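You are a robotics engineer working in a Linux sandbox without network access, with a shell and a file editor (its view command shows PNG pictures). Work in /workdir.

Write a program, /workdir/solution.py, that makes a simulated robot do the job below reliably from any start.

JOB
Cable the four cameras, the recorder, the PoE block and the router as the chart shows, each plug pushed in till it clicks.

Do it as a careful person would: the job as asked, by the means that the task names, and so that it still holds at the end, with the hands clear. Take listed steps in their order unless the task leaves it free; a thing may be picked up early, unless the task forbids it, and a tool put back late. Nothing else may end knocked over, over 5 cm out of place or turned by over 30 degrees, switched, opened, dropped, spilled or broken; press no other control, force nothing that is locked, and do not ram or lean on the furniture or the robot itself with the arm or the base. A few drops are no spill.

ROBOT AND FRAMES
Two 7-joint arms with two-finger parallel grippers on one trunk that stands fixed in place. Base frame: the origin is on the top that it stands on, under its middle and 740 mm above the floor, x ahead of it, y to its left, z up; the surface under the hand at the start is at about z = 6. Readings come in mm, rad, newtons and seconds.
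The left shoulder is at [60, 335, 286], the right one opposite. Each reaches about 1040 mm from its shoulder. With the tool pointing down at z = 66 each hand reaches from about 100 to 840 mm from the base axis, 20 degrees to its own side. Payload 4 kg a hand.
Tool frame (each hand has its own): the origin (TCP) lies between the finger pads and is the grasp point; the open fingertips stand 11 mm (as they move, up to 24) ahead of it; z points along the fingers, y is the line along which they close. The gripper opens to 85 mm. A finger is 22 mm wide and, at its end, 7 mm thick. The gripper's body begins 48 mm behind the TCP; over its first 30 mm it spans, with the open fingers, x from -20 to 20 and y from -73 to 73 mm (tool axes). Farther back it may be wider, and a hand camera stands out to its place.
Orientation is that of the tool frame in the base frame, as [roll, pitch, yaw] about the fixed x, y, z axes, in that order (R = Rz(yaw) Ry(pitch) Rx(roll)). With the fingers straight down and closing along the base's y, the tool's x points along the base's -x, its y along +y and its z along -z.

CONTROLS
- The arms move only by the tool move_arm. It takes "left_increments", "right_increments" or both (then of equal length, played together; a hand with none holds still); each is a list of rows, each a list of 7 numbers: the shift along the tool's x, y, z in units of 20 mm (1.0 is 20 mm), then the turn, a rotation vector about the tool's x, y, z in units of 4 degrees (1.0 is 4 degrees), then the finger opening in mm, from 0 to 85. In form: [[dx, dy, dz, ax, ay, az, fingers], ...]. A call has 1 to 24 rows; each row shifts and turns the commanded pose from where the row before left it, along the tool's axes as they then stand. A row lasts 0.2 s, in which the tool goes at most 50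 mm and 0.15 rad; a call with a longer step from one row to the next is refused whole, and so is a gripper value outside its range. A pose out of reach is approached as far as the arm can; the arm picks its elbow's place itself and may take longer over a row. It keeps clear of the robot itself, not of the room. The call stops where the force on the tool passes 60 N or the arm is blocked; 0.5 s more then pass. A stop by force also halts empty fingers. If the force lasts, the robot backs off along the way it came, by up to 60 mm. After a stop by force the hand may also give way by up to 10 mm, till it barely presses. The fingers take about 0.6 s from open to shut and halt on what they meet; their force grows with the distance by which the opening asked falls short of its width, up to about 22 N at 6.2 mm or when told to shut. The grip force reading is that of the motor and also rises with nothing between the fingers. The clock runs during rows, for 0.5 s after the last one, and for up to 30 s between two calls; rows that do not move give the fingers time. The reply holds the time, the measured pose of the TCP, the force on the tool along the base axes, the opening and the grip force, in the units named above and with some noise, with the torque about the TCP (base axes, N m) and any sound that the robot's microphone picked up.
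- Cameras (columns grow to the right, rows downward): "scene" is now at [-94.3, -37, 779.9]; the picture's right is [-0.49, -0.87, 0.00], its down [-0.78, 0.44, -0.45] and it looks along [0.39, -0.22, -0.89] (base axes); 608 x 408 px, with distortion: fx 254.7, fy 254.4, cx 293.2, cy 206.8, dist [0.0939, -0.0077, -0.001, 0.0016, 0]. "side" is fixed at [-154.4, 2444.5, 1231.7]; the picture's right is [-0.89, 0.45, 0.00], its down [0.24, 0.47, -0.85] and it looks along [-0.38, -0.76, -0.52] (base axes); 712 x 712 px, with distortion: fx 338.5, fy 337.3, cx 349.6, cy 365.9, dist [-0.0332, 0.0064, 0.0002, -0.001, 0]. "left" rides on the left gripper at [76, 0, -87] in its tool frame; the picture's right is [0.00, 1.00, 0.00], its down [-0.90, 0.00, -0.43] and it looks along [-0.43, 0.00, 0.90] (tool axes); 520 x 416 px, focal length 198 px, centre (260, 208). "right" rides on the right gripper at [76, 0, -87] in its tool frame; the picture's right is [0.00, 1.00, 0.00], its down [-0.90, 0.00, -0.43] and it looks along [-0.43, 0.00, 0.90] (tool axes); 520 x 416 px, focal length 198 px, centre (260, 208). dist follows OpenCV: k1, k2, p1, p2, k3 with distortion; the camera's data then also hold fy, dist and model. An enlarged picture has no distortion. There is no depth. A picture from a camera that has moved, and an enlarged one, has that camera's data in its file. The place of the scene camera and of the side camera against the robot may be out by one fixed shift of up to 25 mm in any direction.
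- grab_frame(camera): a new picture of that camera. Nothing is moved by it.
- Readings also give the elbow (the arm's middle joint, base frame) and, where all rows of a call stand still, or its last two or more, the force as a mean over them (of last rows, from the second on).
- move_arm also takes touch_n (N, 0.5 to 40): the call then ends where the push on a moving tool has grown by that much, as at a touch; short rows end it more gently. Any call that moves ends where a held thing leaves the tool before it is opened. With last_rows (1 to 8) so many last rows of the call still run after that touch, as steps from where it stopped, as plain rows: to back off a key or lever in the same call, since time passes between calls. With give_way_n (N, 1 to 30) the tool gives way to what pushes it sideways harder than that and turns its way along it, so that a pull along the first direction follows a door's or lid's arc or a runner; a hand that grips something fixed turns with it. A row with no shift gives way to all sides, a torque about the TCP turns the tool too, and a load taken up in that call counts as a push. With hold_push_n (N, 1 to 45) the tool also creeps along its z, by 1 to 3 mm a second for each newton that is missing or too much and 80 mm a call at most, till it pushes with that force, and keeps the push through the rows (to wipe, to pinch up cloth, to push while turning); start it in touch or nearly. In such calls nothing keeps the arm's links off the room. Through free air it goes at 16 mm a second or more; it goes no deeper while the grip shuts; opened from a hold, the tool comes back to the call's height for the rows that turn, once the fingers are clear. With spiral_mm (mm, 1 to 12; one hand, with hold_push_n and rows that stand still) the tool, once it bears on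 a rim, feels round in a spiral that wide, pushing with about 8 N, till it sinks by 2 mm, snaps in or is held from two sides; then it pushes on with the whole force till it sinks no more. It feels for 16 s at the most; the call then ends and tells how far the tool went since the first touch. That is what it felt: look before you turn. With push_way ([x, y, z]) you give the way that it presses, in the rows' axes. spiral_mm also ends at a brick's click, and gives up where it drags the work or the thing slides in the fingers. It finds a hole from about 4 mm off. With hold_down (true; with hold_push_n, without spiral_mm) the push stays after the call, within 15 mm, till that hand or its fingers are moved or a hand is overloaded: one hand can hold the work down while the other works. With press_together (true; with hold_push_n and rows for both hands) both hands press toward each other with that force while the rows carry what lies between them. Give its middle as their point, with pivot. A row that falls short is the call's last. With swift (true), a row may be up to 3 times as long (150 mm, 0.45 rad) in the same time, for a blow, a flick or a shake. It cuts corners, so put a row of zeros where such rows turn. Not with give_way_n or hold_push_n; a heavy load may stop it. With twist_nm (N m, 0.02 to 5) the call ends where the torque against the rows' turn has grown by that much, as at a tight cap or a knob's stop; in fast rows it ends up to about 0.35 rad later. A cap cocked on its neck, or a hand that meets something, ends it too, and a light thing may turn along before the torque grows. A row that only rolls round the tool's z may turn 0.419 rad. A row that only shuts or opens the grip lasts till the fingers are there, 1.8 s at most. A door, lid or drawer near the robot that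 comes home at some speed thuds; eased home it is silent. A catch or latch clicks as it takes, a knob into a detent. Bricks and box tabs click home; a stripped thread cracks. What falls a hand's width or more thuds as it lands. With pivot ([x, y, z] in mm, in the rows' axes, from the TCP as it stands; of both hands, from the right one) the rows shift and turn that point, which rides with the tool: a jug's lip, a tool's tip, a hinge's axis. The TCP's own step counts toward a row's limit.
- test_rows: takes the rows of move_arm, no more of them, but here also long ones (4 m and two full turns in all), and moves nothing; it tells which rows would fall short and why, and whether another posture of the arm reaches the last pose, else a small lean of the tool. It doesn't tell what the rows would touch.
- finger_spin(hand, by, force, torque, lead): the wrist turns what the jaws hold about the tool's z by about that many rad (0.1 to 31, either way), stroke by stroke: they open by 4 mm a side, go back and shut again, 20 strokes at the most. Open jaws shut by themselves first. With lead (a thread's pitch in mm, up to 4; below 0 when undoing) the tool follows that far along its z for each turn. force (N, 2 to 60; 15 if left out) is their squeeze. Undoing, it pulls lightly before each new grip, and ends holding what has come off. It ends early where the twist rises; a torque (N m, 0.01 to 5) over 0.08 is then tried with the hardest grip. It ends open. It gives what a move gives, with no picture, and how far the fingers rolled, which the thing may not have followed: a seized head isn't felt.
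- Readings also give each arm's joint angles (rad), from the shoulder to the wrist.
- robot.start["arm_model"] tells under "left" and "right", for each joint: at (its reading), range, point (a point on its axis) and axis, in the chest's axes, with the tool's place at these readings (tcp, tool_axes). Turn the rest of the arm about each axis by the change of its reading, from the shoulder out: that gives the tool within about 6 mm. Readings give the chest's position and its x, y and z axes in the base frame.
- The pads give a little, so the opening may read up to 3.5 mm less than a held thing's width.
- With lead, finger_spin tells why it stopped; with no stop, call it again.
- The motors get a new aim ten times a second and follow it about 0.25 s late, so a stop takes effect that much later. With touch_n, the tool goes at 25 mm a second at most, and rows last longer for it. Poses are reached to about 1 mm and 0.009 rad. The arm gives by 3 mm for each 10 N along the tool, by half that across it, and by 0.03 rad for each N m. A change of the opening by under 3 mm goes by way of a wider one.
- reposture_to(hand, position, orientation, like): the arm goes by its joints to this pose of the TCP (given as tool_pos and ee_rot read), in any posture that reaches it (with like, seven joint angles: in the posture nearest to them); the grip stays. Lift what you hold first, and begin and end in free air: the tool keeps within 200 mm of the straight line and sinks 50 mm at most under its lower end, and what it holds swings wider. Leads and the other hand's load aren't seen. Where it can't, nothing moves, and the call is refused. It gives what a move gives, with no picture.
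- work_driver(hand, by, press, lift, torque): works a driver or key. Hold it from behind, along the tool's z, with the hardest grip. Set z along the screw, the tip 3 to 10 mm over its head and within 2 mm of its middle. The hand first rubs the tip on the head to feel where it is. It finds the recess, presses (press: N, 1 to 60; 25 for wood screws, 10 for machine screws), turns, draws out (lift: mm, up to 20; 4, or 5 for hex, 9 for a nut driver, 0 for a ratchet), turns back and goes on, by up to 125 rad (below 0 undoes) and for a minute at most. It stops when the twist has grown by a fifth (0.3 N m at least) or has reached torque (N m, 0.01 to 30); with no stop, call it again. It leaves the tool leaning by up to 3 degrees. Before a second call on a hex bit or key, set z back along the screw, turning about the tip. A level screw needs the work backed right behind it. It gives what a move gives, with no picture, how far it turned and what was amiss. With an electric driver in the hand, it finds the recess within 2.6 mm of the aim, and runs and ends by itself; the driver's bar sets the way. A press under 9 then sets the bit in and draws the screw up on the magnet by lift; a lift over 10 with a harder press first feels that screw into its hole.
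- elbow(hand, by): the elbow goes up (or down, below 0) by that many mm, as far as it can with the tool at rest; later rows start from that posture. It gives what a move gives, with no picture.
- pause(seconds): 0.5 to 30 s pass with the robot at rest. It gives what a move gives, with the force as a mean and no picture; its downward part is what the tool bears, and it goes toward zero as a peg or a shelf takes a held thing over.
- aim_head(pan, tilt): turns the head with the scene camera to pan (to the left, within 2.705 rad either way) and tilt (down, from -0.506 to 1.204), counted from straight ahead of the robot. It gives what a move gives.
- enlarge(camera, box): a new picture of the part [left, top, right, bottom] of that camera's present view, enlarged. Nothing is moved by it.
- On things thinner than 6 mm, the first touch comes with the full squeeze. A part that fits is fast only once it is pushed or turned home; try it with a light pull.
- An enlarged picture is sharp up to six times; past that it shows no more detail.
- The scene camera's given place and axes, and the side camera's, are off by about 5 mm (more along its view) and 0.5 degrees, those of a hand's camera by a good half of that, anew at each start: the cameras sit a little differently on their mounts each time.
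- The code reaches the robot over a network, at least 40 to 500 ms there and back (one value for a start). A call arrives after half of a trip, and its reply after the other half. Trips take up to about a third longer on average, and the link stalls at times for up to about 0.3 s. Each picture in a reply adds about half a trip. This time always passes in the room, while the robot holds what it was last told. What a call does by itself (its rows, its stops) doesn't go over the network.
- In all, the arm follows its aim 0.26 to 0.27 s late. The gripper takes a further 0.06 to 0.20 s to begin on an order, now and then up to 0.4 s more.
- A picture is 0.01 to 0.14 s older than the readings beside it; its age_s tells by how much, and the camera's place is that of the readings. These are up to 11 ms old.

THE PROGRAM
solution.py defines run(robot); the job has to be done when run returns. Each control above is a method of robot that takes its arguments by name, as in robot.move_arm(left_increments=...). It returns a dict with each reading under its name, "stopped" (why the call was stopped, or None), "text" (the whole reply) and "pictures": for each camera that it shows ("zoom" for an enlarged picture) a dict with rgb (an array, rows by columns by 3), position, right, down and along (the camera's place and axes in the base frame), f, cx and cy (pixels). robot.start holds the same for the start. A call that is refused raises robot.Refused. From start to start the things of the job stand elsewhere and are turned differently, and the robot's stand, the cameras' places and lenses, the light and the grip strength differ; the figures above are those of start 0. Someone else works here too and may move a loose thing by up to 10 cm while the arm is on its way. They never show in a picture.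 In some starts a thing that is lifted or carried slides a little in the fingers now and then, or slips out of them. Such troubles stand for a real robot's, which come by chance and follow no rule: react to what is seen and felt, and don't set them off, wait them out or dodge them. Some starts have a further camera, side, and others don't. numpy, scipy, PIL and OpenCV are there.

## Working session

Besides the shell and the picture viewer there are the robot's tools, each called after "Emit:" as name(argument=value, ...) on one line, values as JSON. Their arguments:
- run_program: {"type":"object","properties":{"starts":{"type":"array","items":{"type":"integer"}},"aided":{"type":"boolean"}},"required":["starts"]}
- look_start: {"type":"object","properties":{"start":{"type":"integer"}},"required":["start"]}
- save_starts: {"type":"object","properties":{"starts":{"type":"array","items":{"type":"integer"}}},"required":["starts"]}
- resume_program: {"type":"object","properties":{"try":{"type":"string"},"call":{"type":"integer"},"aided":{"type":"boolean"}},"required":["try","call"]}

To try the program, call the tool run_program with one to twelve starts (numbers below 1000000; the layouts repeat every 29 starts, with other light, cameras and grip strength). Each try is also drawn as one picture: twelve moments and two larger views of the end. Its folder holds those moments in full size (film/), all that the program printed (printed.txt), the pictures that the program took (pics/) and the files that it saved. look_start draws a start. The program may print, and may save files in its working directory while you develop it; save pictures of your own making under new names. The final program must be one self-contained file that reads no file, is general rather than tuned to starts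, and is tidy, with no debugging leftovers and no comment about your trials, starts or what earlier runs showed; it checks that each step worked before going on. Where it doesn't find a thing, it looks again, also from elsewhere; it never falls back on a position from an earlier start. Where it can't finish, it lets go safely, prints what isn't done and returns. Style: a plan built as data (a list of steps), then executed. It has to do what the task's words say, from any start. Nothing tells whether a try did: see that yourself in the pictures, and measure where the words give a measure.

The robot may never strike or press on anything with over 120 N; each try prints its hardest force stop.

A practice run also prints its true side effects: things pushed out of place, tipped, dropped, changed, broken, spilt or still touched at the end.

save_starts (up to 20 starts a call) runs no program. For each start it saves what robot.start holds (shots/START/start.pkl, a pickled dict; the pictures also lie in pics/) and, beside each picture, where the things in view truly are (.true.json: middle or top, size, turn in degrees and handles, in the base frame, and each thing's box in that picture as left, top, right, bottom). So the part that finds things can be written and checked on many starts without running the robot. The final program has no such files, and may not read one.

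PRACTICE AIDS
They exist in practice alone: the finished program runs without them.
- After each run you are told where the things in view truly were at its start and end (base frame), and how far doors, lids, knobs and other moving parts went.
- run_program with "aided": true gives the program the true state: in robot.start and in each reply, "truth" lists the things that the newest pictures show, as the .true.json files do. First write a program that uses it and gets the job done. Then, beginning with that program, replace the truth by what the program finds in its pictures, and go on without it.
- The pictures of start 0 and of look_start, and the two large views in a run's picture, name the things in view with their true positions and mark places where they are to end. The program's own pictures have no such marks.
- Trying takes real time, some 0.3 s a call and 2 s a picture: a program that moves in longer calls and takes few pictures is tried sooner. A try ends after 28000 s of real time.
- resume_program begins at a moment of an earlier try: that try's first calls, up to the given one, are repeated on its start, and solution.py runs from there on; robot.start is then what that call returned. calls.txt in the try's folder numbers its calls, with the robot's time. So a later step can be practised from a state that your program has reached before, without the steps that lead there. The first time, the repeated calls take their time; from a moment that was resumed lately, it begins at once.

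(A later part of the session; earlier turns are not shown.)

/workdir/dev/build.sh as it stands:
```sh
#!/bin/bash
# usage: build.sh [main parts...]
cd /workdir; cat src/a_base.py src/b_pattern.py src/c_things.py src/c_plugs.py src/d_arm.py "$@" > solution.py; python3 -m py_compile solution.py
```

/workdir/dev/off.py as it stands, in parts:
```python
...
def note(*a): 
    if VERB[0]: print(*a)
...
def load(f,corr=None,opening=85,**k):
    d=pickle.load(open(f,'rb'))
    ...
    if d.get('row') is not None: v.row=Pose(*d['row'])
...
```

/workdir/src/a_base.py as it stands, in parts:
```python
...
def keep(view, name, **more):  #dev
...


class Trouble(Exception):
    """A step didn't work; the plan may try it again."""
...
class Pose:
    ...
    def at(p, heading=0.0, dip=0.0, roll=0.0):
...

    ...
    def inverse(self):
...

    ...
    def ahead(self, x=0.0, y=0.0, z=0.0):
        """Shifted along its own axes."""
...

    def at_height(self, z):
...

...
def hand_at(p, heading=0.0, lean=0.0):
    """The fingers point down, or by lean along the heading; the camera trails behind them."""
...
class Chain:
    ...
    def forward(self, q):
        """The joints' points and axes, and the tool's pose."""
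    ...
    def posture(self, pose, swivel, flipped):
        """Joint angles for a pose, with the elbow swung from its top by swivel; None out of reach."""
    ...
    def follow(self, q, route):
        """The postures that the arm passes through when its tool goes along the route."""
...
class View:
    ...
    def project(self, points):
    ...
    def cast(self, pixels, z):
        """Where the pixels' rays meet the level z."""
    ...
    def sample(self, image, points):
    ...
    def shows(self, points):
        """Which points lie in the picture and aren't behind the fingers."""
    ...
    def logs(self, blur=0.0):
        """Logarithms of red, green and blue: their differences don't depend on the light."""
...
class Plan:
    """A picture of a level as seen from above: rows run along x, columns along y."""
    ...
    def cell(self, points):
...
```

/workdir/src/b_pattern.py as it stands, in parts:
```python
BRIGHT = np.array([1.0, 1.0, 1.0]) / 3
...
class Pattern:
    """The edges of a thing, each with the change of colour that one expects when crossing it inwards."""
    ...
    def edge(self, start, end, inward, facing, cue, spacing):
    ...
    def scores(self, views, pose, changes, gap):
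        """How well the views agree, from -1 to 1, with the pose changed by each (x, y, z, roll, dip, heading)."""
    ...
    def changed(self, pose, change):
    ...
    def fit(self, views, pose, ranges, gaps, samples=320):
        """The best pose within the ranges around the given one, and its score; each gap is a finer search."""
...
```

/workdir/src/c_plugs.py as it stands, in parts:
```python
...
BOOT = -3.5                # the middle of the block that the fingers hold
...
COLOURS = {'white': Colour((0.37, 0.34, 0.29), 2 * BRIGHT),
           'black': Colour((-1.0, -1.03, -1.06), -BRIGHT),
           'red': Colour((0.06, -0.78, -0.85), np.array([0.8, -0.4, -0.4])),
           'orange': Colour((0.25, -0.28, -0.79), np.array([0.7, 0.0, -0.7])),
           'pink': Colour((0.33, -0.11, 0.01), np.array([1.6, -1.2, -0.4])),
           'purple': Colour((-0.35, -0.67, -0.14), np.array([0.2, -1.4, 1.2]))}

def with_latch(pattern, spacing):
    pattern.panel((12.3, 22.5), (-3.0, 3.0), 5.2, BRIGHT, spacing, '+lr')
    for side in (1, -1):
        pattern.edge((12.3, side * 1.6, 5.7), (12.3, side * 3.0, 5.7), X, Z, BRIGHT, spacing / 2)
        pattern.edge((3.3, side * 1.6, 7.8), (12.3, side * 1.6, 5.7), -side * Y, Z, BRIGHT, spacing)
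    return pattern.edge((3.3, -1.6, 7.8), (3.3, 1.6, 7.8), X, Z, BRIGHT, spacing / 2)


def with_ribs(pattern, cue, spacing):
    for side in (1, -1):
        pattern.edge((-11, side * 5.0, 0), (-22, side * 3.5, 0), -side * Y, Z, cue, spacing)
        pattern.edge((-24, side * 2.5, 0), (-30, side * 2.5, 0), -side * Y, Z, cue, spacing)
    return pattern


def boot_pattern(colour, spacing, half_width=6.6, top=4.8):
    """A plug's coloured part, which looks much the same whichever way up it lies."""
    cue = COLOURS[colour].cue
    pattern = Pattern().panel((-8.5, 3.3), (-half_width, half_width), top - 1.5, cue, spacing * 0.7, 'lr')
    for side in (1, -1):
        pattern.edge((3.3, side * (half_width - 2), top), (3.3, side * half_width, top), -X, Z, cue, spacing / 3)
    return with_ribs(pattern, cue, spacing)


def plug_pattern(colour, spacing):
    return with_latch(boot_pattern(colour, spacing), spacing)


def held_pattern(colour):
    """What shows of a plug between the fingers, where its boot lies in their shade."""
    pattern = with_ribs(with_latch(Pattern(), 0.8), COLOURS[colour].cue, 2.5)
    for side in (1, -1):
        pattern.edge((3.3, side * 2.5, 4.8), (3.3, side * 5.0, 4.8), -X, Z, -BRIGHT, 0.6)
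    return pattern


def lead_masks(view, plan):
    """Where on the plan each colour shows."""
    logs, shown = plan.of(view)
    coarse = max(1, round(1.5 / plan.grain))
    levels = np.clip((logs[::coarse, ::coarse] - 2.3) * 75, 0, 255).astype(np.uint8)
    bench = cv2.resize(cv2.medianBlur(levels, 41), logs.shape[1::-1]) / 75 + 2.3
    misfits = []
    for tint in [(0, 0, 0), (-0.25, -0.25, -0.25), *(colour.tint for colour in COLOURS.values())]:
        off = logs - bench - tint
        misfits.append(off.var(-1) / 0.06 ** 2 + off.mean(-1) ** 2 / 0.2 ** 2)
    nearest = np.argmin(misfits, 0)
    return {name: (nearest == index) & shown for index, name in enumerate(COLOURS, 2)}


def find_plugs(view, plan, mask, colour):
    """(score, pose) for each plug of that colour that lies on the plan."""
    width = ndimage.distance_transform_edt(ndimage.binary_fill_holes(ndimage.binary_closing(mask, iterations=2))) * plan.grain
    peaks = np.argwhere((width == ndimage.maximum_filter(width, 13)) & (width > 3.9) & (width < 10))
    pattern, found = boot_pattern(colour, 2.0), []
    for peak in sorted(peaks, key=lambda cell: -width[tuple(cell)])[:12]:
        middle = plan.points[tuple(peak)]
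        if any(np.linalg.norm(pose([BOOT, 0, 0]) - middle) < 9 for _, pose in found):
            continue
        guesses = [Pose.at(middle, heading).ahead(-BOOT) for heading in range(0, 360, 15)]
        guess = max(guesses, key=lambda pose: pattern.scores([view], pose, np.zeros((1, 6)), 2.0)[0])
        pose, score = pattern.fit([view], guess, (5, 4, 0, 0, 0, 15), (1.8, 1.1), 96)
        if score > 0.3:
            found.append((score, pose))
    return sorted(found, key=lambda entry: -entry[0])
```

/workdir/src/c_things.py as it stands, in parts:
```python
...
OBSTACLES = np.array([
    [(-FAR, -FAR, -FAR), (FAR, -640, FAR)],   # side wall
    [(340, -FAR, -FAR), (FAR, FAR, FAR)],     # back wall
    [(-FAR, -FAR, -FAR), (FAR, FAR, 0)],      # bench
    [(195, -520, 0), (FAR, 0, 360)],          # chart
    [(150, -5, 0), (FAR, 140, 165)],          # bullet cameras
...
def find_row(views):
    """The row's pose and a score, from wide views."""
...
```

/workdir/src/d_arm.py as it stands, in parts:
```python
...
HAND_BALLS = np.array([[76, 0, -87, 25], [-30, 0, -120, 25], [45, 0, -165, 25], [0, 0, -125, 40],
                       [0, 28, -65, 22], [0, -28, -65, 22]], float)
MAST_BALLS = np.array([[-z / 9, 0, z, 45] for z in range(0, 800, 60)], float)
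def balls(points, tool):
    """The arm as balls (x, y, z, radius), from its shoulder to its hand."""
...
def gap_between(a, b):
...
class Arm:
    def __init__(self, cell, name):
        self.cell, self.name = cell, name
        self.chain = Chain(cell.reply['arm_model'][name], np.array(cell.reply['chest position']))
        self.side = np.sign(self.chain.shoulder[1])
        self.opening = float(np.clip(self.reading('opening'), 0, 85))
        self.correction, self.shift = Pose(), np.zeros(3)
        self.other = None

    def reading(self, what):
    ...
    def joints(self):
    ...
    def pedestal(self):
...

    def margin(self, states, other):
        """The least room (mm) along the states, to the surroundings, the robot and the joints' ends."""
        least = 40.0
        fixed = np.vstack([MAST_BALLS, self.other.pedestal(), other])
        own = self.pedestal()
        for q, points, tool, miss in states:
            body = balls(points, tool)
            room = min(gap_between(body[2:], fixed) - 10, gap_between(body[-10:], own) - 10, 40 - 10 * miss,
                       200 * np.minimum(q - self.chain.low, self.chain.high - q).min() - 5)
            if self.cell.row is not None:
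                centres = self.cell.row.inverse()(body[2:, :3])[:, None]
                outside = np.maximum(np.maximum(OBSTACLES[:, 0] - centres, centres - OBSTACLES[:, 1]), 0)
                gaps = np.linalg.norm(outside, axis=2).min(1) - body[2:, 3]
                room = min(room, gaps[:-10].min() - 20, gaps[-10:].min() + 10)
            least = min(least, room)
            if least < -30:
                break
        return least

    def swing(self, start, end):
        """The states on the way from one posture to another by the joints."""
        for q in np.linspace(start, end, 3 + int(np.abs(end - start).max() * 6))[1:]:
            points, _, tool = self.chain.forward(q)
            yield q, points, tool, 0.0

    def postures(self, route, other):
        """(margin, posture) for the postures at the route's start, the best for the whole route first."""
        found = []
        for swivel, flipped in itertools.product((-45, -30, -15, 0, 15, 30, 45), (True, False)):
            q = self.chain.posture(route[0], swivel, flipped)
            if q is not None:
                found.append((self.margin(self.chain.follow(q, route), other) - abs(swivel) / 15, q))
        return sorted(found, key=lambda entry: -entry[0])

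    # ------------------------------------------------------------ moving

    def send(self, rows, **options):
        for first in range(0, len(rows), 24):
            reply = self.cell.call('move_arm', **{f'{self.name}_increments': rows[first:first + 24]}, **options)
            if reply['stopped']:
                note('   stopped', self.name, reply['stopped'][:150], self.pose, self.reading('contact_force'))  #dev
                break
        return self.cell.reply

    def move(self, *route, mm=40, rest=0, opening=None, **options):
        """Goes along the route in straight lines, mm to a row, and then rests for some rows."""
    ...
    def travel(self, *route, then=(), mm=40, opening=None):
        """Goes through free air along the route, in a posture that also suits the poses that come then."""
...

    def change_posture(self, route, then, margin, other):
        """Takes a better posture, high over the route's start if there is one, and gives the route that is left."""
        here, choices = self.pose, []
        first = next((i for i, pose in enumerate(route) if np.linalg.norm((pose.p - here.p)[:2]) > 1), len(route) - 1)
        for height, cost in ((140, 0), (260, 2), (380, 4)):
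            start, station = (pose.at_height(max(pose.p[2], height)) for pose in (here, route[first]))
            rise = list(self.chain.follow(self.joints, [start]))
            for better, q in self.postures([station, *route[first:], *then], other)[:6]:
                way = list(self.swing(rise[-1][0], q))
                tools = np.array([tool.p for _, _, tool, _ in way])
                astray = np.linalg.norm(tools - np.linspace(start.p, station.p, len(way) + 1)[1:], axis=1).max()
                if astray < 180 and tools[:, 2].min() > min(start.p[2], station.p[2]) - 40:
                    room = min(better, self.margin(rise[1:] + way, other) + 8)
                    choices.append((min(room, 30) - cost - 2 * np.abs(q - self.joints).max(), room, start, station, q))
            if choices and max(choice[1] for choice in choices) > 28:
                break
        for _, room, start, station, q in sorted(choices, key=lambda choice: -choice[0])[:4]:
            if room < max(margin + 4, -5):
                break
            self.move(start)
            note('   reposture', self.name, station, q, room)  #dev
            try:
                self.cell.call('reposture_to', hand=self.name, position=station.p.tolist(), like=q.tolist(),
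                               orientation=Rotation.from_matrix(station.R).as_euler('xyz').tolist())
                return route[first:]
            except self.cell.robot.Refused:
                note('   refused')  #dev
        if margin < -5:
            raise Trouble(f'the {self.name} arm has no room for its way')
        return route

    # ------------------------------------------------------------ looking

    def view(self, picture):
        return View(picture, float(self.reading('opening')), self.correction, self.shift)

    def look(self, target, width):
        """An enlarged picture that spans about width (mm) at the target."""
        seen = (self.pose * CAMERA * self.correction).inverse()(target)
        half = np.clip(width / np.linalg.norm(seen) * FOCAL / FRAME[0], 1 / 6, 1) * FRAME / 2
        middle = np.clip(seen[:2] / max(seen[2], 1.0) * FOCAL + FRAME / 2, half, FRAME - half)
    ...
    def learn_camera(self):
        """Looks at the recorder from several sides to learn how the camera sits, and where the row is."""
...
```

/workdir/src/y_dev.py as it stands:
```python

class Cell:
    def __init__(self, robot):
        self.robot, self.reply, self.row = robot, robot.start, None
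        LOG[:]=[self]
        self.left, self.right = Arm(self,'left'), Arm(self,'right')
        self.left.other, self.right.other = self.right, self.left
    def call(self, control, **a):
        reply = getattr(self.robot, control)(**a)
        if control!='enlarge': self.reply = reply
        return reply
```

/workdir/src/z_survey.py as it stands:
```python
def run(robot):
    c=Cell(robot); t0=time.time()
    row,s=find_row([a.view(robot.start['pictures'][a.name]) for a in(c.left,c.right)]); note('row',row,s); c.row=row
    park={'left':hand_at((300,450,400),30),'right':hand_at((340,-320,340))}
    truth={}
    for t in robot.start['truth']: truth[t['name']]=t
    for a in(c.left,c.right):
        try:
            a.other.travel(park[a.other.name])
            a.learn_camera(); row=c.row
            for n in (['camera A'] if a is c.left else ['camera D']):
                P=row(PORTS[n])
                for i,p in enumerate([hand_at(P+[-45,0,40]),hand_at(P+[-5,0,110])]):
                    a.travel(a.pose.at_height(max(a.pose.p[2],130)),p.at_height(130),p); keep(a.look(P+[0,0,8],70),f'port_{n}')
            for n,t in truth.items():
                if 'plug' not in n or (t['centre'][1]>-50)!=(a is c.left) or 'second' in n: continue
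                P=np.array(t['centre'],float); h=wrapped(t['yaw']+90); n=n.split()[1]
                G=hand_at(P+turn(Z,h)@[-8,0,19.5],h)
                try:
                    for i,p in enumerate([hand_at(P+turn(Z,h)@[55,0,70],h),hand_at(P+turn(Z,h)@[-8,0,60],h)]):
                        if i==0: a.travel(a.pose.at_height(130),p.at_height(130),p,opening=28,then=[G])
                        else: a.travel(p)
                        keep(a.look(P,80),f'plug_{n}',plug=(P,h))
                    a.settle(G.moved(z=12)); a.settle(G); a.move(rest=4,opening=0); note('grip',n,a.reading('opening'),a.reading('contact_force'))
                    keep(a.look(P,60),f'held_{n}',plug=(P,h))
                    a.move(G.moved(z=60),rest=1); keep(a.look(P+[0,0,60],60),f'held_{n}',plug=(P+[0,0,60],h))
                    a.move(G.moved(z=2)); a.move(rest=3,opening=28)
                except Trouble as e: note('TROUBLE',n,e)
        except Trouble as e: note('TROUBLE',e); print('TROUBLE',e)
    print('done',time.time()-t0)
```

```bash
cd /workdir && cat >> src/b_pattern.py <<'E'

    def edges_seen(self, view, pose, reach):
        """For the points whose edge shows within reach: their indices, pixels, and the edge's normal in mm a pixel."""
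        steps = np.linspace(-reach, reach, 25)
        lines = pose(self.points[:, None] + steps[:, None] * self.inward[:, None])
        colours = np.exp(view.sample(view.logs(0.7), lines))
        slopes = np.gradient((colours / colours.mean(1, keepdims=True) * self.cues[:, None]).sum(-1), axis=1)
        weights = np.maximum(slopes - 0.6 * slopes.max(1, keepdims=True), 0) + 1e-9
        offsets = weights @ steps / weights.sum(1)
        sight = pose.inverse()(view.camera.p) - self.points
        good = np.flatnonzero((np.maximum(slopes, 0).sum(1) > 0.12) & (slopes.sum(1) > 0.06) & view.shows(lines[:, 12])
                              & (weights @ steps ** 2 / weights.sum(1) - offsets ** 2 < (reach / 3) ** 2)
                              & ((sight * self.facing).sum(1) > 0.1 * np.linalg.norm(sight, axis=1)))
        points = (self.points + offsets[:, None] * self.inward)[good]
        pixels = view.project(pose(points))
        along = view.project(pose(points + np.cross(self.inward, self.facing)[good])) - pixels
        normals = along[:, ::-1] * [1, -1] / np.linalg.norm(along, axis=1, keepdims=True)
        return good, pixels, normals * np.linalg.norm(sight[good], axis=1, keepdims=True) / view.f

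    def refine(self, views, pose, expected, doubts, reaches=(0.9, 0.5)):
        """Lays the edges on those in the views, weighed against an expected pose with its six doubts.

        Gives the pose, and the share of the edges that agree with it.
        """
        middle = self.points.mean(0)

        def misses(change):
            moved = self.changed(pose, change)
            off = expected.inverse() * moved
            turned = np.degrees(Rotation.from_matrix(off.R).as_rotvec())
            edges = [((view.project(moved(self.points[good])) - pixels) * normals).sum(1) / 0.2
                     for view, (good, pixels, normals) in zip(views, seen)]
            edges = np.concatenate(edges)
            return np.concatenate([np.append(off(middle) - middle, turned) / doubts, edges / (1 + edges ** 2) ** 0.25])

        for reach in reaches:
            seen = [self.edges_seen(view, pose, reach) for view in views]
            result = least_squares(misses, np.zeros(6))
            pose = self.changed(pose, result.x)
        return pose, (np.abs(result.fun[6:]) < 1).sum() / (len(self.points) * len(views))
E
python3 - <<'E'
s=open('/workdir/src/c_plugs.py').read()
i=s.index('def with_latch'); j=s.index('def lead_masks')
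s=s[:i]+'''def with_latch(pattern, spacing):
    pattern.edge((22.4, -2.6, 5.3), (22.4, 2.6, 5.3), -X, Z, BRIGHT, spacing / 2)
    for side in (1, -1):
        pattern.edge((12.3, side * 2.93, 5.5), (22, side * 2.93, 5.2), -side * Y, Z, BRIGHT, spacing)
        pattern.edge((11.9, side * 1.9, 5.6), (11.9, side * 2.7, 5.6), X, Z, BRIGHT, spacing / 2)
        pattern.edge((3.5, side * 1.6, 7.6), (11.5, side * 1.6, 5.9), -side * Y, Z, BRIGHT, spacing)
    return pattern.edge((2.7, -1.3, 7.6), (2.7, 1.3, 7.6), X, Z, BRIGHT, spacing / 3)


def with_ribs(pattern, cue, spacing):
    for side in (1, -1):
        pattern.edge((-11, side * 5.1, 0), (-22, side * 3.5, 0), -side * Y, Z, cue, spacing)
        pattern.edge((-25, side * 2.35, 0), (-33, side * 2.35, 0), -side * Y, Z, cue, spacing)
    return pattern


def boot_pattern(colour, spacing, half_width=6.6, top=4.8):
    """A plug's coloured part, which looks much the same whichever way up it lies."""
    cue, pattern = COLOURS[colour].cue, Pattern()
    for side in (1, -1):
        pattern.edge((-7.5, side * half_width, top - 1.5), (3, side * half_width, top - 1.5), -side * Y, Z, cue, spacing * 0.7)
        pattern.edge((3.3, side * (half_width - 2), top), (3.3, side * (half_width - 0.6), top), -X, Z, cue, spacing / 4)
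    return with_ribs(pattern, cue, spacing)


def plug_pattern(colour, spacing):
    return with_latch(boot_pattern(colour, spacing), spacing)


def held_pattern(colour):
    """What shows of a plug between the fingers, where its boot lies in their shade."""
    pattern = with_ribs(with_latch(Pattern(), 1.0), COLOURS[colour].cue, 2.5)
    for side in (1, -1):
        pattern.edge((3.3, side * 2.5, 4.8), (3.3, side * 5.0, 4.8), -X, Z, -BRIGHT, 0.6)
    return pattern


'''+s[j:]
s=s.replace('''        guess = max(guesses, key=lambda pose: pattern.scores([view], pose, np.zeros((1, 6)), 2.0)[0])
        pose, score = pattern.fit([view], guess, (5, 4, 0, 0, 0, 15), (1.8, 1.1), 96)
        if score > 0.3:''','''        guess = max(guesses, key=lambda pose: pattern.scores([view], pose, np.zeros((1, 6)), 2.0)[0])
        pose, score = max((pattern.fit([view], way, (5, 4, 0, 0, 0, 15), (1.8, 1.1), 96)
                           for way in (guess, guess * Pose.at((2 * BOOT, 0, 0), 180))), key=lambda entry: entry[1])
        if score > 0.4:''')
open('/workdir/src/c_plugs.py','w').write(s)
E
cat > dev/t1.py <<'E'
exec(open('/workdir/dev/off.py').read())
import time
for f in sorted(glob.glob('/workdir/runs/008_start0/over_*.pkl')):
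    v=load(f); c=v.cast([[260,208]],5)[0]; plan=Plan(c[:2]-220,c[:2]+220,5,1.0); t=time.time(); M=lead_masks(v,plan)
    print([(n,round(float(s),2),p) for n in COLOURS for s,p in find_plugs(v,plan,M[n],n)],time.time()-t)
for r in ('010_start0','010_start35','010_start9'):
  fs=sorted(glob.glob(f'/workdir/runs/{r}/*_plug_*.pkl')); hs=sorted(glob.glob(f'/workdir/runs/{r}/*_held_*.pkl'))
  for a,b,h1,h2 in zip(fs[::2],fs[1::2],hs[::2],hs[1::2]):
    vs=[load(a),load(b)]; n=a[:-4].split('_')[-1]; P,h=vs[0].d['plug']; T=Pose.at(P,h)
    p,s=plug_pattern(n,1.2).fit(vs,T,(4,4,6,15,15,8),(1.5,0.7))
    p,s2=plug_pattern(n,1.0).refine(vs,p,p,(5,5,5,10,10,10))
    print(r,n,T.inverse()*p,round(s,2),round(s2,2),end=' | held ')
    for f in(h1,h2):
        v=load(f); v.opening=13.5
        if f is h1: g=v.tool.inverse()*Pose.at([*p.p[:2],5],v.tool.heading+180)
        q,s=held_pattern(n).fit([v],v.tool*g,(4,1.5,0,0,0,3),(1.0,.5)); q2,s2=held_pattern(n).refine([v],q,q,(3,1,3,1,8,2))
        print((v.tool*g).inverse()*q2,round(s,2),round(s2,2),end=' ')
    print()
E
python3 dev/t1.py
```

```text
[('white', 0.83, <340.7 127.2 5.0 | 2.2 -0.0 0.0>), ('white', 0.81, <344.0 35.3 5.0 | 3.7 -0.0 0.0>), ('red', 0.63, <295.4 -128.5 5.0 | -6.9 -0.0 0.0>), ('orange', 0.77, <251.2 103.8 5.0 | 6.1 -0.0 0.0>), ('purple', 0.74, <327.5 -11.2 5.0 | -5.3 -0.0 0.0>), ('purple', 0.63, <315.1 -102.3 5.0 | -4.5 -0.0 0.0>)] 1.6069679260253906
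[('white', 0.58, <341.3 128.3 5.0 | 4.1 -0.0 0.0>), ('orange', 0.75, <243.5 197.7 5.0 | 5.2 -0.0 0.0>)] 1.061420202255249
010_start0 white <-0.1 -0.1 -0.1 | -0.6 1.6 -0.9> 0.71 0.81 | held <-0.5 -0.2 0.6 | -0.9 0.6 0.1> 0.67 0.86 <1.0 -0.2 -1.1 | -1.1 0.0 0.2> 0.55 0.85 
010_start0 purple <0.1 0.1 0.1 | -0.3 0.7 -0.2> 0.73 0.92 | held <0.1 -0.4 0.7 | -0.3 0.5 -0.4> 0.69 0.94 <-0.5 -0.4 1.4 | -0.3 0.8 -0.3> 0.71 0.94 
010_start0 red <0.1 0.3 -0.9 | -0.3 0.6 -0.5> 0.7 0.89 | held <-0.5 -0.2 -0.2 | -0.2 0.5 -0.5> 0.69 0.92 <-0.9 -0.2 0.2 | -0.2 0.8 -0.6> 0.61 0.89 
010_start0 black <0.3 -0.2 -1.0 | -0.0 0.1 -0.3> 0.55 0.7 | held <-0.5 0.3 -0.2 | -0.7 0.3 0.1> 0.67 0.86 <-1.6 0.2 1.0 | -0.4 0.8 -0.3> 0.69 0.91 
010_start35 white <0.7 -0.8 0.9 | 0.5 0.9 -0.0> 0.71 0.46 | held <-1.0 0.4 0.7 | -0.2 1.2 0.1> 0.72 0.89 <0.2 0.5 -0.7 | -0.5 0.4 0.5> 0.58 0.79 
010_start35 orange <0.4 -0.1 0.4 | -0.5 0.8 -0.1> 0.73 0.92 | held <0.3 -0.7 0.1 | -0.6 0.4 -0.2> 0.68 0.95 <-0.5 -0.6 0.9 | -0.6 0.9 -0.1> 0.65 0.95 
010_start9 white <0.4 0.2 0.7 | -0.5 0.8 -0.5> 0.71 0.84 | held <-1.0 1.0 1.2 | 0.1 0.3 0.3> 0.65 0.85 <-0.3 1.1 0.4 | -0.1 -0.1 0.7> 0.61 0.78 
010_start9 red <-0.3 0.6 0.4 | -0.6 0.3 -0.0> 0.73 0.88 | held <-0.5 -0.9 0.4 | -0.9 0.3 -0.4> 0.7 0.91 <-1.1 -0.9 1.2 | -0.8 0.8 -0.4> 0.67 0.92 
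010_start9 purple <-0.0 0.8 0.2 | -0.1 0.2 0.2> 0.73 0.91 | held <-0.6 -0.2 0.8 | -0.5 0.3 -0.2> 0.72 0.92 <-0.9 -0.2 1.1 | -0.5 0.4 -0.2> 0.7 0.92 
```

```bash
cd /workdir && python3 - <<'E'
s=open('src/d_arm.py').read()
s=s.replace('''[0, 28, -65, 22], [0, -28, -65, 22]], float)''','''[0, 28, -65, 22], [0, -28, -65, 22], [0, 0, -5, 12]], float)''')
i=s.index("    def margin("); j=s.index("    # ------------------------------------------------------------ moving")
s=s[:i]+'''    def margin(self, states, other):
        """The least room (mm) along the states, to the surroundings, the robot and the joints' ends."""
        least, hand = 40.0, len(HAND_BALLS)
        fixed = np.vstack([MAST_BALLS, self.other.pedestal(), other])
        own = self.pedestal()
        for q, points, tool, miss in states:
            body = balls(points, tool)[2:]
            ends = np.minimum(q - self.chain.low, self.chain.high - q) * [200, 200, 200, 500, 200, 200, 200]
            least = min(least, gap_between(body, fixed) - 10, gap_between(body[-hand - 4:], own) - 10,
                        40 - 10 * miss, ends.min() - 5)
            if self.cell.row is not None:
                centres = self.cell.row.inverse()(body[:, :3])[:, None]
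                outside = np.maximum(np.maximum(OBSTACLES[:, 0] - centres, centres - OBSTACLES[:, 1]), 0)
                gaps = np.linalg.norm(outside, axis=2).min(1) - body[:, 3]
                least = min(least, gaps[:-hand].min() - 15, 40 + 10 * gaps[-hand:].min())
            if least < -30:
                break
        return least

    def swing(self, postures):
        """The states on the way through the postures, by the joints."""
        for start, end in zip(postures, postures[1:]):
            for q in np.linspace(start, end, 3 + int(np.abs(end - start).max() * 6))[1:]:
                points, _, tool = self.chain.forward(q)
                yield q, points, tool, max(0.0, 110 - tool.p[2])

    def postures(self, route, other):
        """(margin, posture) for the postures at the route's start, the best for the whole route first."""
        found = []
        for swivel, flipped in itertools.product((-45, -30, -15, 0, 15, 30, 45), (True, False)):
            q = self.chain.posture(route[0], swivel, flipped)
            if q is not None:
                found.append((self.margin(self.chain.follow(q, route), other) - (swivel / 20) ** 2, q))
        return sorted(found, key=lambda entry: -entry[0])

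    def can(self, route):
        """Whether some posture has room for the route, once the other arm is out of the way."""
        ends = (self.chain.posture(pose, 0, False) for pose in route)
        if not all(q is not None and q[3] < self.chain.high[3] - 0.04 for q in ends):
            return False
        return any(margin > 8 for margin, _ in self.postures(route, self.other.pedestal()))

'''+s[j:]
i=s.index("    def change_posture("); j=s.index("    # ------------------------------------------------------------ looking")
s=s[:i]+'''    def change_posture(self, route, then, margin, other):
        """Takes a better posture, high over the route's start, if there is one, and gives the route that is left."""
        here, choices = self.pose, []
        first = next((i for i, pose in enumerate(route) if np.linalg.norm((pose.p - here.p)[:2]) > 1), len(route) - 1)
        aloft = [q for _, q in self.postures([hand_at((400, self.side * 250, 480))], other)]
        for height, cost in ((140, 0), (280, 3)):
            start, station = (pose.at_height(max(pose.p[2], height)) for pose in (here, route[first]))
            rise = list(self.chain.follow(self.joints, [start]))
            risen, rising = rise[-1][0], self.margin(rise[2:], other) + 15
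            for better, q in self.postures([station, *route[first:], *then], other)[:6]:
                by = [min(aloft, key=lambda via: np.linalg.norm(via - end)) for end in (risen, q)]
                for way in ([risen, q], [risen, by[0], q], [risen, *by, q]):
                    room = min(better, rising, self.margin(list(self.swing(way))[1:], other) + 8)
                    choices.append((min(room, 28) - cost - 3 * np.abs(np.diff(way, axis=0)).max(1).sum(), room, start, way))
                    if room > min(better, 28) - 1:
                        break
            if any(room > 26 for _, room, _, _ in choices):
                break
        choices = [choice for choice in choices if choice[1] > max(margin + 4, 0)]
        if not choices:
            if margin < 0:
                raise Trouble(f'the {self.name} arm has no room for its way')
            return route
        _, room, start, way = max(choices, key=lambda choice: choice[0])
        note('   reposture', self.name, way[-1], len(way), room)  #dev
        self.move(start)
        for q in way[1:]:
            self.swing_to(q)
        return route[first:]

    def swing_to(self, q, splits=3):
        """Goes to the posture by the joints, in parts where the robot refuses the whole."""
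        pose, half = self.chain.forward(q)[2], (self.joints + q) / 2
        path = np.array([tool.p for _, _, tool, _ in self.swing([self.joints, q])])
        chord = np.linspace(self.pose.p, pose.p, len(path) + 1)[1:]
        if np.linalg.norm(path - chord, axis=1).max() < 170 and path[:, 2].min() > chord[:, 2].min() - 40 or not splits:
            try:
                self.cell.call('reposture_to', hand=self.name, position=pose.p.tolist(), like=q.tolist(),
                               orientation=Rotation.from_matrix(pose.R).as_euler('xyz').tolist())
                return
            except self.cell.robot.Refused as refusal:
                note('   refused', str(refusal)[:200])  #dev
                if not splits:
                    raise Trouble(f'the {self.name} arm could not change its posture') from refusal
        self.swing_to(half, splits - 1)
        self.swing_to(q, splits - 1)

    def park(self):
        """Goes up and out to its own side."""
        if not self.parked:
            risen = self.pose.at_height(max(self.pose.p[2], 150))
            spot = (350, 480, 380) if self.side > 0 else (370, -330, 380)
            goals = [hand_at(spot, heading) for heading in (0, -40, 40, -80, 80)]
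            self.travel(risen, max(goals, key=lambda goal: min(25, self.margin(
                self.chain.follow(self.joints, [risen, goal]), self.other.body()))))
            self.parked = True

'''+s[j:]
s=s.replace("        self.other = None\n","        self.other, self.parked = None, False\n")
s=s.replace("    def send(self, rows, **options):\n","    def send(self, rows, **options):\n        self.parked = False\n")
open('src/d_arm.py','w').write(s)
open('src/z_survey.py','w').write('''def run(robot):
    c=Cell(robot); t0=time.time()
    row,s=find_row([a.view(robot.start['pictures'][a.name]) for a in(c.left,c.right)]); note('row',row,s); c.row=row
    L,R=c.left,c.right
    R.park(); L.learn_camera(); row=c.row
    for p,w in[(hand_at(row([60,-60,230]),60,25),300),(hand_at(row([30,170,200]),-30,20),300),(hand_at(row([0,70,130]),0,15),300)]:
        try: L.travel(L.pose.at_height(240),p.at_height(240),p); keep(L.look(row([190,70,110]),w),'bullets')
        except Trouble as e: note('TROUBLE',e)
    F=row*Pose((-70,90,120))
    def held(x,lean,heading=0): return hand_at(F([x,0,0]),heading,lean).ahead(z=-22)
    for hl,hh in((-15,0),(-25,0),(10,180)):
      try:
        H=held(30,hl,hh); L.travel(L.pose.at_height(240),H.at_height(240),H)
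        for lean in(10,20,30):
            P=held(-17,lean); P0=P.moved(x=-120)
            if R.parked: R.travel(P0.moved(y=-250,z=40),then=[P0.moved(y=-100)])
            R.move(P0.moved(y=-100),P0,rest=1)
            rows=[[*(R.pose.R.T@[6/20,0,0]).tolist(),0,0,0,13]]*24
            r=robot.test_rows(right_increments=rows); note('test',hl,hh,lean,R.pose.p-P0.p,r['text'][:420])
        R.move(R.pose.moved(x=-20),R.pose.moved(y=-250,z=40)); R.park()
      except Trouble as e: note('TROUBLE',e)
    print('done',time.time()-t0)
''')
E
dev/build.sh src/y_dev.py src/z_survey.py
```

```text
(no output)
```

Emit:
run_program(starts=[0], aided=true)

```text
start 0: the program ran to its end; ended at 125 s after 60 calls; force stops 0; side effects: none; picture: runs/011_start0/film.png
truly, at the start (base frame, mm): white patch lead middle [246.0, 79.0, 3.0]; first white patch plug middle [341.0, 128.0, 5.0], turned -88.0 degrees; second white patch plug middle [344.0, 36.0, 5.0], turned -88.0 degrees; red patch lead middle [193.0, -157.0, 4.0]; first red patch plug middle [294.0, -128.0, 5.0], turned -100.0 degrees; second red patch plug middle [281.0, -215.0, 12.0], turned -98.0 degrees; orange patch lead middle [152.0, 144.0, 5.0]; first orange patch plug middle [245.0, 199.0, 5.0], turned -84.0 degrees; second orange patch plug middle [252.0, 105.0, 5.0], turned -85.0 degrees; black patch lead middle [238.0, -410.0, 3.0]; first black patch plug middle [343.0, -423.0, 5.0], turned -123.0 degrees; second black patch plug middle [294.0, -501.0, 5.0], turned -123.0 degrees; purple patch lead middle [226.0, -43.0, 3.0]; first purple patch plug middle [327.0, -11.0, 5.0], turned -98.0 degrees; second purple patch plug middle [314.0, -102.0, 5.0], turned -98.0 degrees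; pink patch lead middle [221.0, -271.0, 3.0]
truly, at the end (base frame, mm): white patch lead middle [246.0, 79.0, 3.0]; first white patch plug middle [341.0, 128.0, 5.0], turned -88.0 degrees; second white patch plug middle [344.0, 36.0, 5.0], turned -88.0 degrees; red patch lead middle [193.0, -157.0, 4.0]; first red patch plug middle [294.0, -128.0, 5.0], turned -100.0 degrees; second red patch plug middle [281.0, -215.0, 12.0], turned -98.0 degrees; orange patch lead middle [152.0, 144.0, 5.0]; first orange patch plug middle [245.0, 199.0, 5.0], turned -84.0 degrees; second orange patch plug middle [252.0, 105.0, 5.0], turned -85.0 degrees; black patch lead middle [238.0, -410.0, 3.0]; first black patch plug middle [343.0, -423.0, 5.0], turned -123.0 degrees; second black patch plug middle [294.0, -501.0, 5.0], turned -123.0 degrees; purple patch lead middle [226.0, -43.0, 3.0]; first purple patch plug middle [327.0, -11.0, 5.0], turned -98.0 degrees; second purple patch plug middle [314.0, -102.0, 5.0], turned -98.0 degrees; pink patch lead middle [221.0, -271.0, 3.0]
done 143.88691353797913
```

```bash
cd /workdir; ls; ls runs/011_start0; cat runs/011_start0/log.txt | head -100; wc -l src/*.py
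```

```text
__pycache__
dev
pics
runs
shots
solution.py
src
start0
v
001_left_cal.pkl
002_left_cal.pkl
003_left_cal.pkl
004_left_cal.pkl
005_left_cal.pkl
006_bullets.pkl
007_bullets.pkl
008_bullets.pkl
calls.txt
film
film.png
log.txt
pics
printed.txt
solution.py
   0.0 row <414.0 53.2 0.0 | 0.3 -0.0 0.0> 0.46
   0.0    travel right <370.0 -330.0 380.0 | 180.0 -0.0 180.0> margin 37.18
   4.1    travel left <457.8 53.2 220.0 | 180.0 -0.0 180.0> margin 39.99
   6.1    travel left <457.8 53.2 151.2 | 180.0 -0.0 180.0> margin 40.0
   7.5    travel left <437.8 -26.8 116.2 | 135.0 -0.0 180.0> margin 40.0
  10.4    travel left <427.8 -26.8 136.2 | 180.0 14.0 180.0> margin 39.99
  13.3    travel left <437.8 -26.8 116.2 | -135.0 -0.0 180.0> margin 40.0
  16.2    travel left <457.8 -106.8 151.2 | 180.0 -0.0 180.0> margin 40.0
  19.1 marks <414.7 50.2 0.0 | 0.4 -0.0 0.0> 0.86 5
  19.1 marks <412.3 51.1 0.0 | 0.5 -0.0 0.0> 0.85 4
  19.1 marks <414.1 50.3 0.0 | 0.5 -0.0 0.0> 0.85 5
  19.1 marks <416.6 50.4 0.0 | -0.0 -0.0 0.0> 0.72 5
  19.1 marks <413.7 49.5 0.0 | 0.3 -0.0 0.0> 0.83 5
  19.1 calibration [2.0, 0.35, -1.0, 0.0, 0.13, 0.42, 414.64, 52.93, 0.2, 0.03] 0.47
  19.1 marks <414.7 52.9 0.2 | 0.0 -0.0 0.0> 0.86 5
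  19.1 marks <414.6 52.9 0.2 | 0.1 -0.0 0.0> 0.86 5
  19.1 marks <414.7 53.2 0.2 | 0.1 -0.0 0.0> 0.86 5
  19.1 marks <415.5 52.5 0.2 | -0.3 -0.0 0.0> 0.77 5
  19.1 marks <414.7 52.9 0.2 | -0.0 -0.0 0.0> 0.85 5
  19.1 calibration [1.94, 0.37, -0.98, 0.0, 0.14, 0.42, 414.64, 52.91, 0.19, 0.04] 0.44
  19.1    travel left <474.7 -7.0 230.2 | -120.0 25.0 180.0> margin 39.98
  25.6    travel left <444.5 222.9 200.2 | 150.0 20.0 180.0> margin -49.19
  25.6    reposture left [-0.93, 0.41, -1.45, 2.05, -2.57, -0.75, -0.27] 2 37.73
  41.5    travel left <414.6 122.9 130.2 | 180.0 15.0 180.0> margin 39.81
  45.0    travel left <380.3 142.9 141.4 | 180.0 -15.0 180.0> margin 39.91
  48.7    travel right <203.7 -107.2 181.9 | 180.0 10.0 180.0> margin 39.98
  54.0 test -15 0 10 [-0.95, -1.54, 2.44] every row is in reach
  56.5 test -15 0 20 [0.15, 0.86, -2.07] every row is in reach
  59.4 test -15 0 30 [0.43, 0.56, 0.45] every row is in reach
  62.3    travel right <370.0 -330.0 380.0 | 100.0 -0.0 180.0> margin -1.07
  62.3    reposture right [-1.36, 0.16, -1.53, 1.61, 0.16, 1.53, 1.56] 2 39.44
  68.4    travel left <383.9 142.9 140.1 | 180.0 -25.0 180.0> margin 36.67
  71.0    travel right <203.7 -107.2 181.9 | 180.0 10.0 180.0> margin 39.51
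  77.1 test -25 0 10 [-1.55, -2.04, 1.14] every row is in reach
  79.5 test -25 0 20 [0.25, -0.94, -1.77] every row is in reach
  82.6 test -25 0 30 [1.53, 0.76, 0.65] every row is in reach
  85.3    travel right <370.0 -330.0 380.0 | 100.0 -0.0 180.0> margin -5.14
  85.3    reposture right [-1.36, 0.16, -1.53, 1.61, 0.16, 1.53, 1.56] 2 39.44
  91.4    travel left <378.4 142.9 141.9 | -0.0 10.0 180.0> margin -39.84
  91.4    reposture left [-0.22, 0.52, -1.03, 1.68, -2.81, -1.32, 2.26] 2 37.74
 104.8    travel right <203.7 -107.2 181.9 | 180.0 10.0 180.0> margin 39.44
 110.7 test 10 180 10 [-1.35, 1.46, 1.34] every row is in reach
 113.2 test 10 180 20 [-0.75, 0.06, -1.87] every row is in reach
 116.1 test 10 180 30 [0.53, -1.94, 2.15] every row is in reach
 119.0    travel right <370.0 -330.0 380.0 | 100.0 -0.0 180.0> margin -10.57
 119.0    reposture right [-1.36, 0.16, -1.53, 1.61, 0.16, 1.53, 1.56] 2 39.44
  239 src/a_base.py
  119 src/b_pattern.py
   85 src/c_plugs.py
   86 src/c_things.py
  226 src/d_arm.py
   11 src/y_dev.py
   22 src/z_survey.py
  788 total
```

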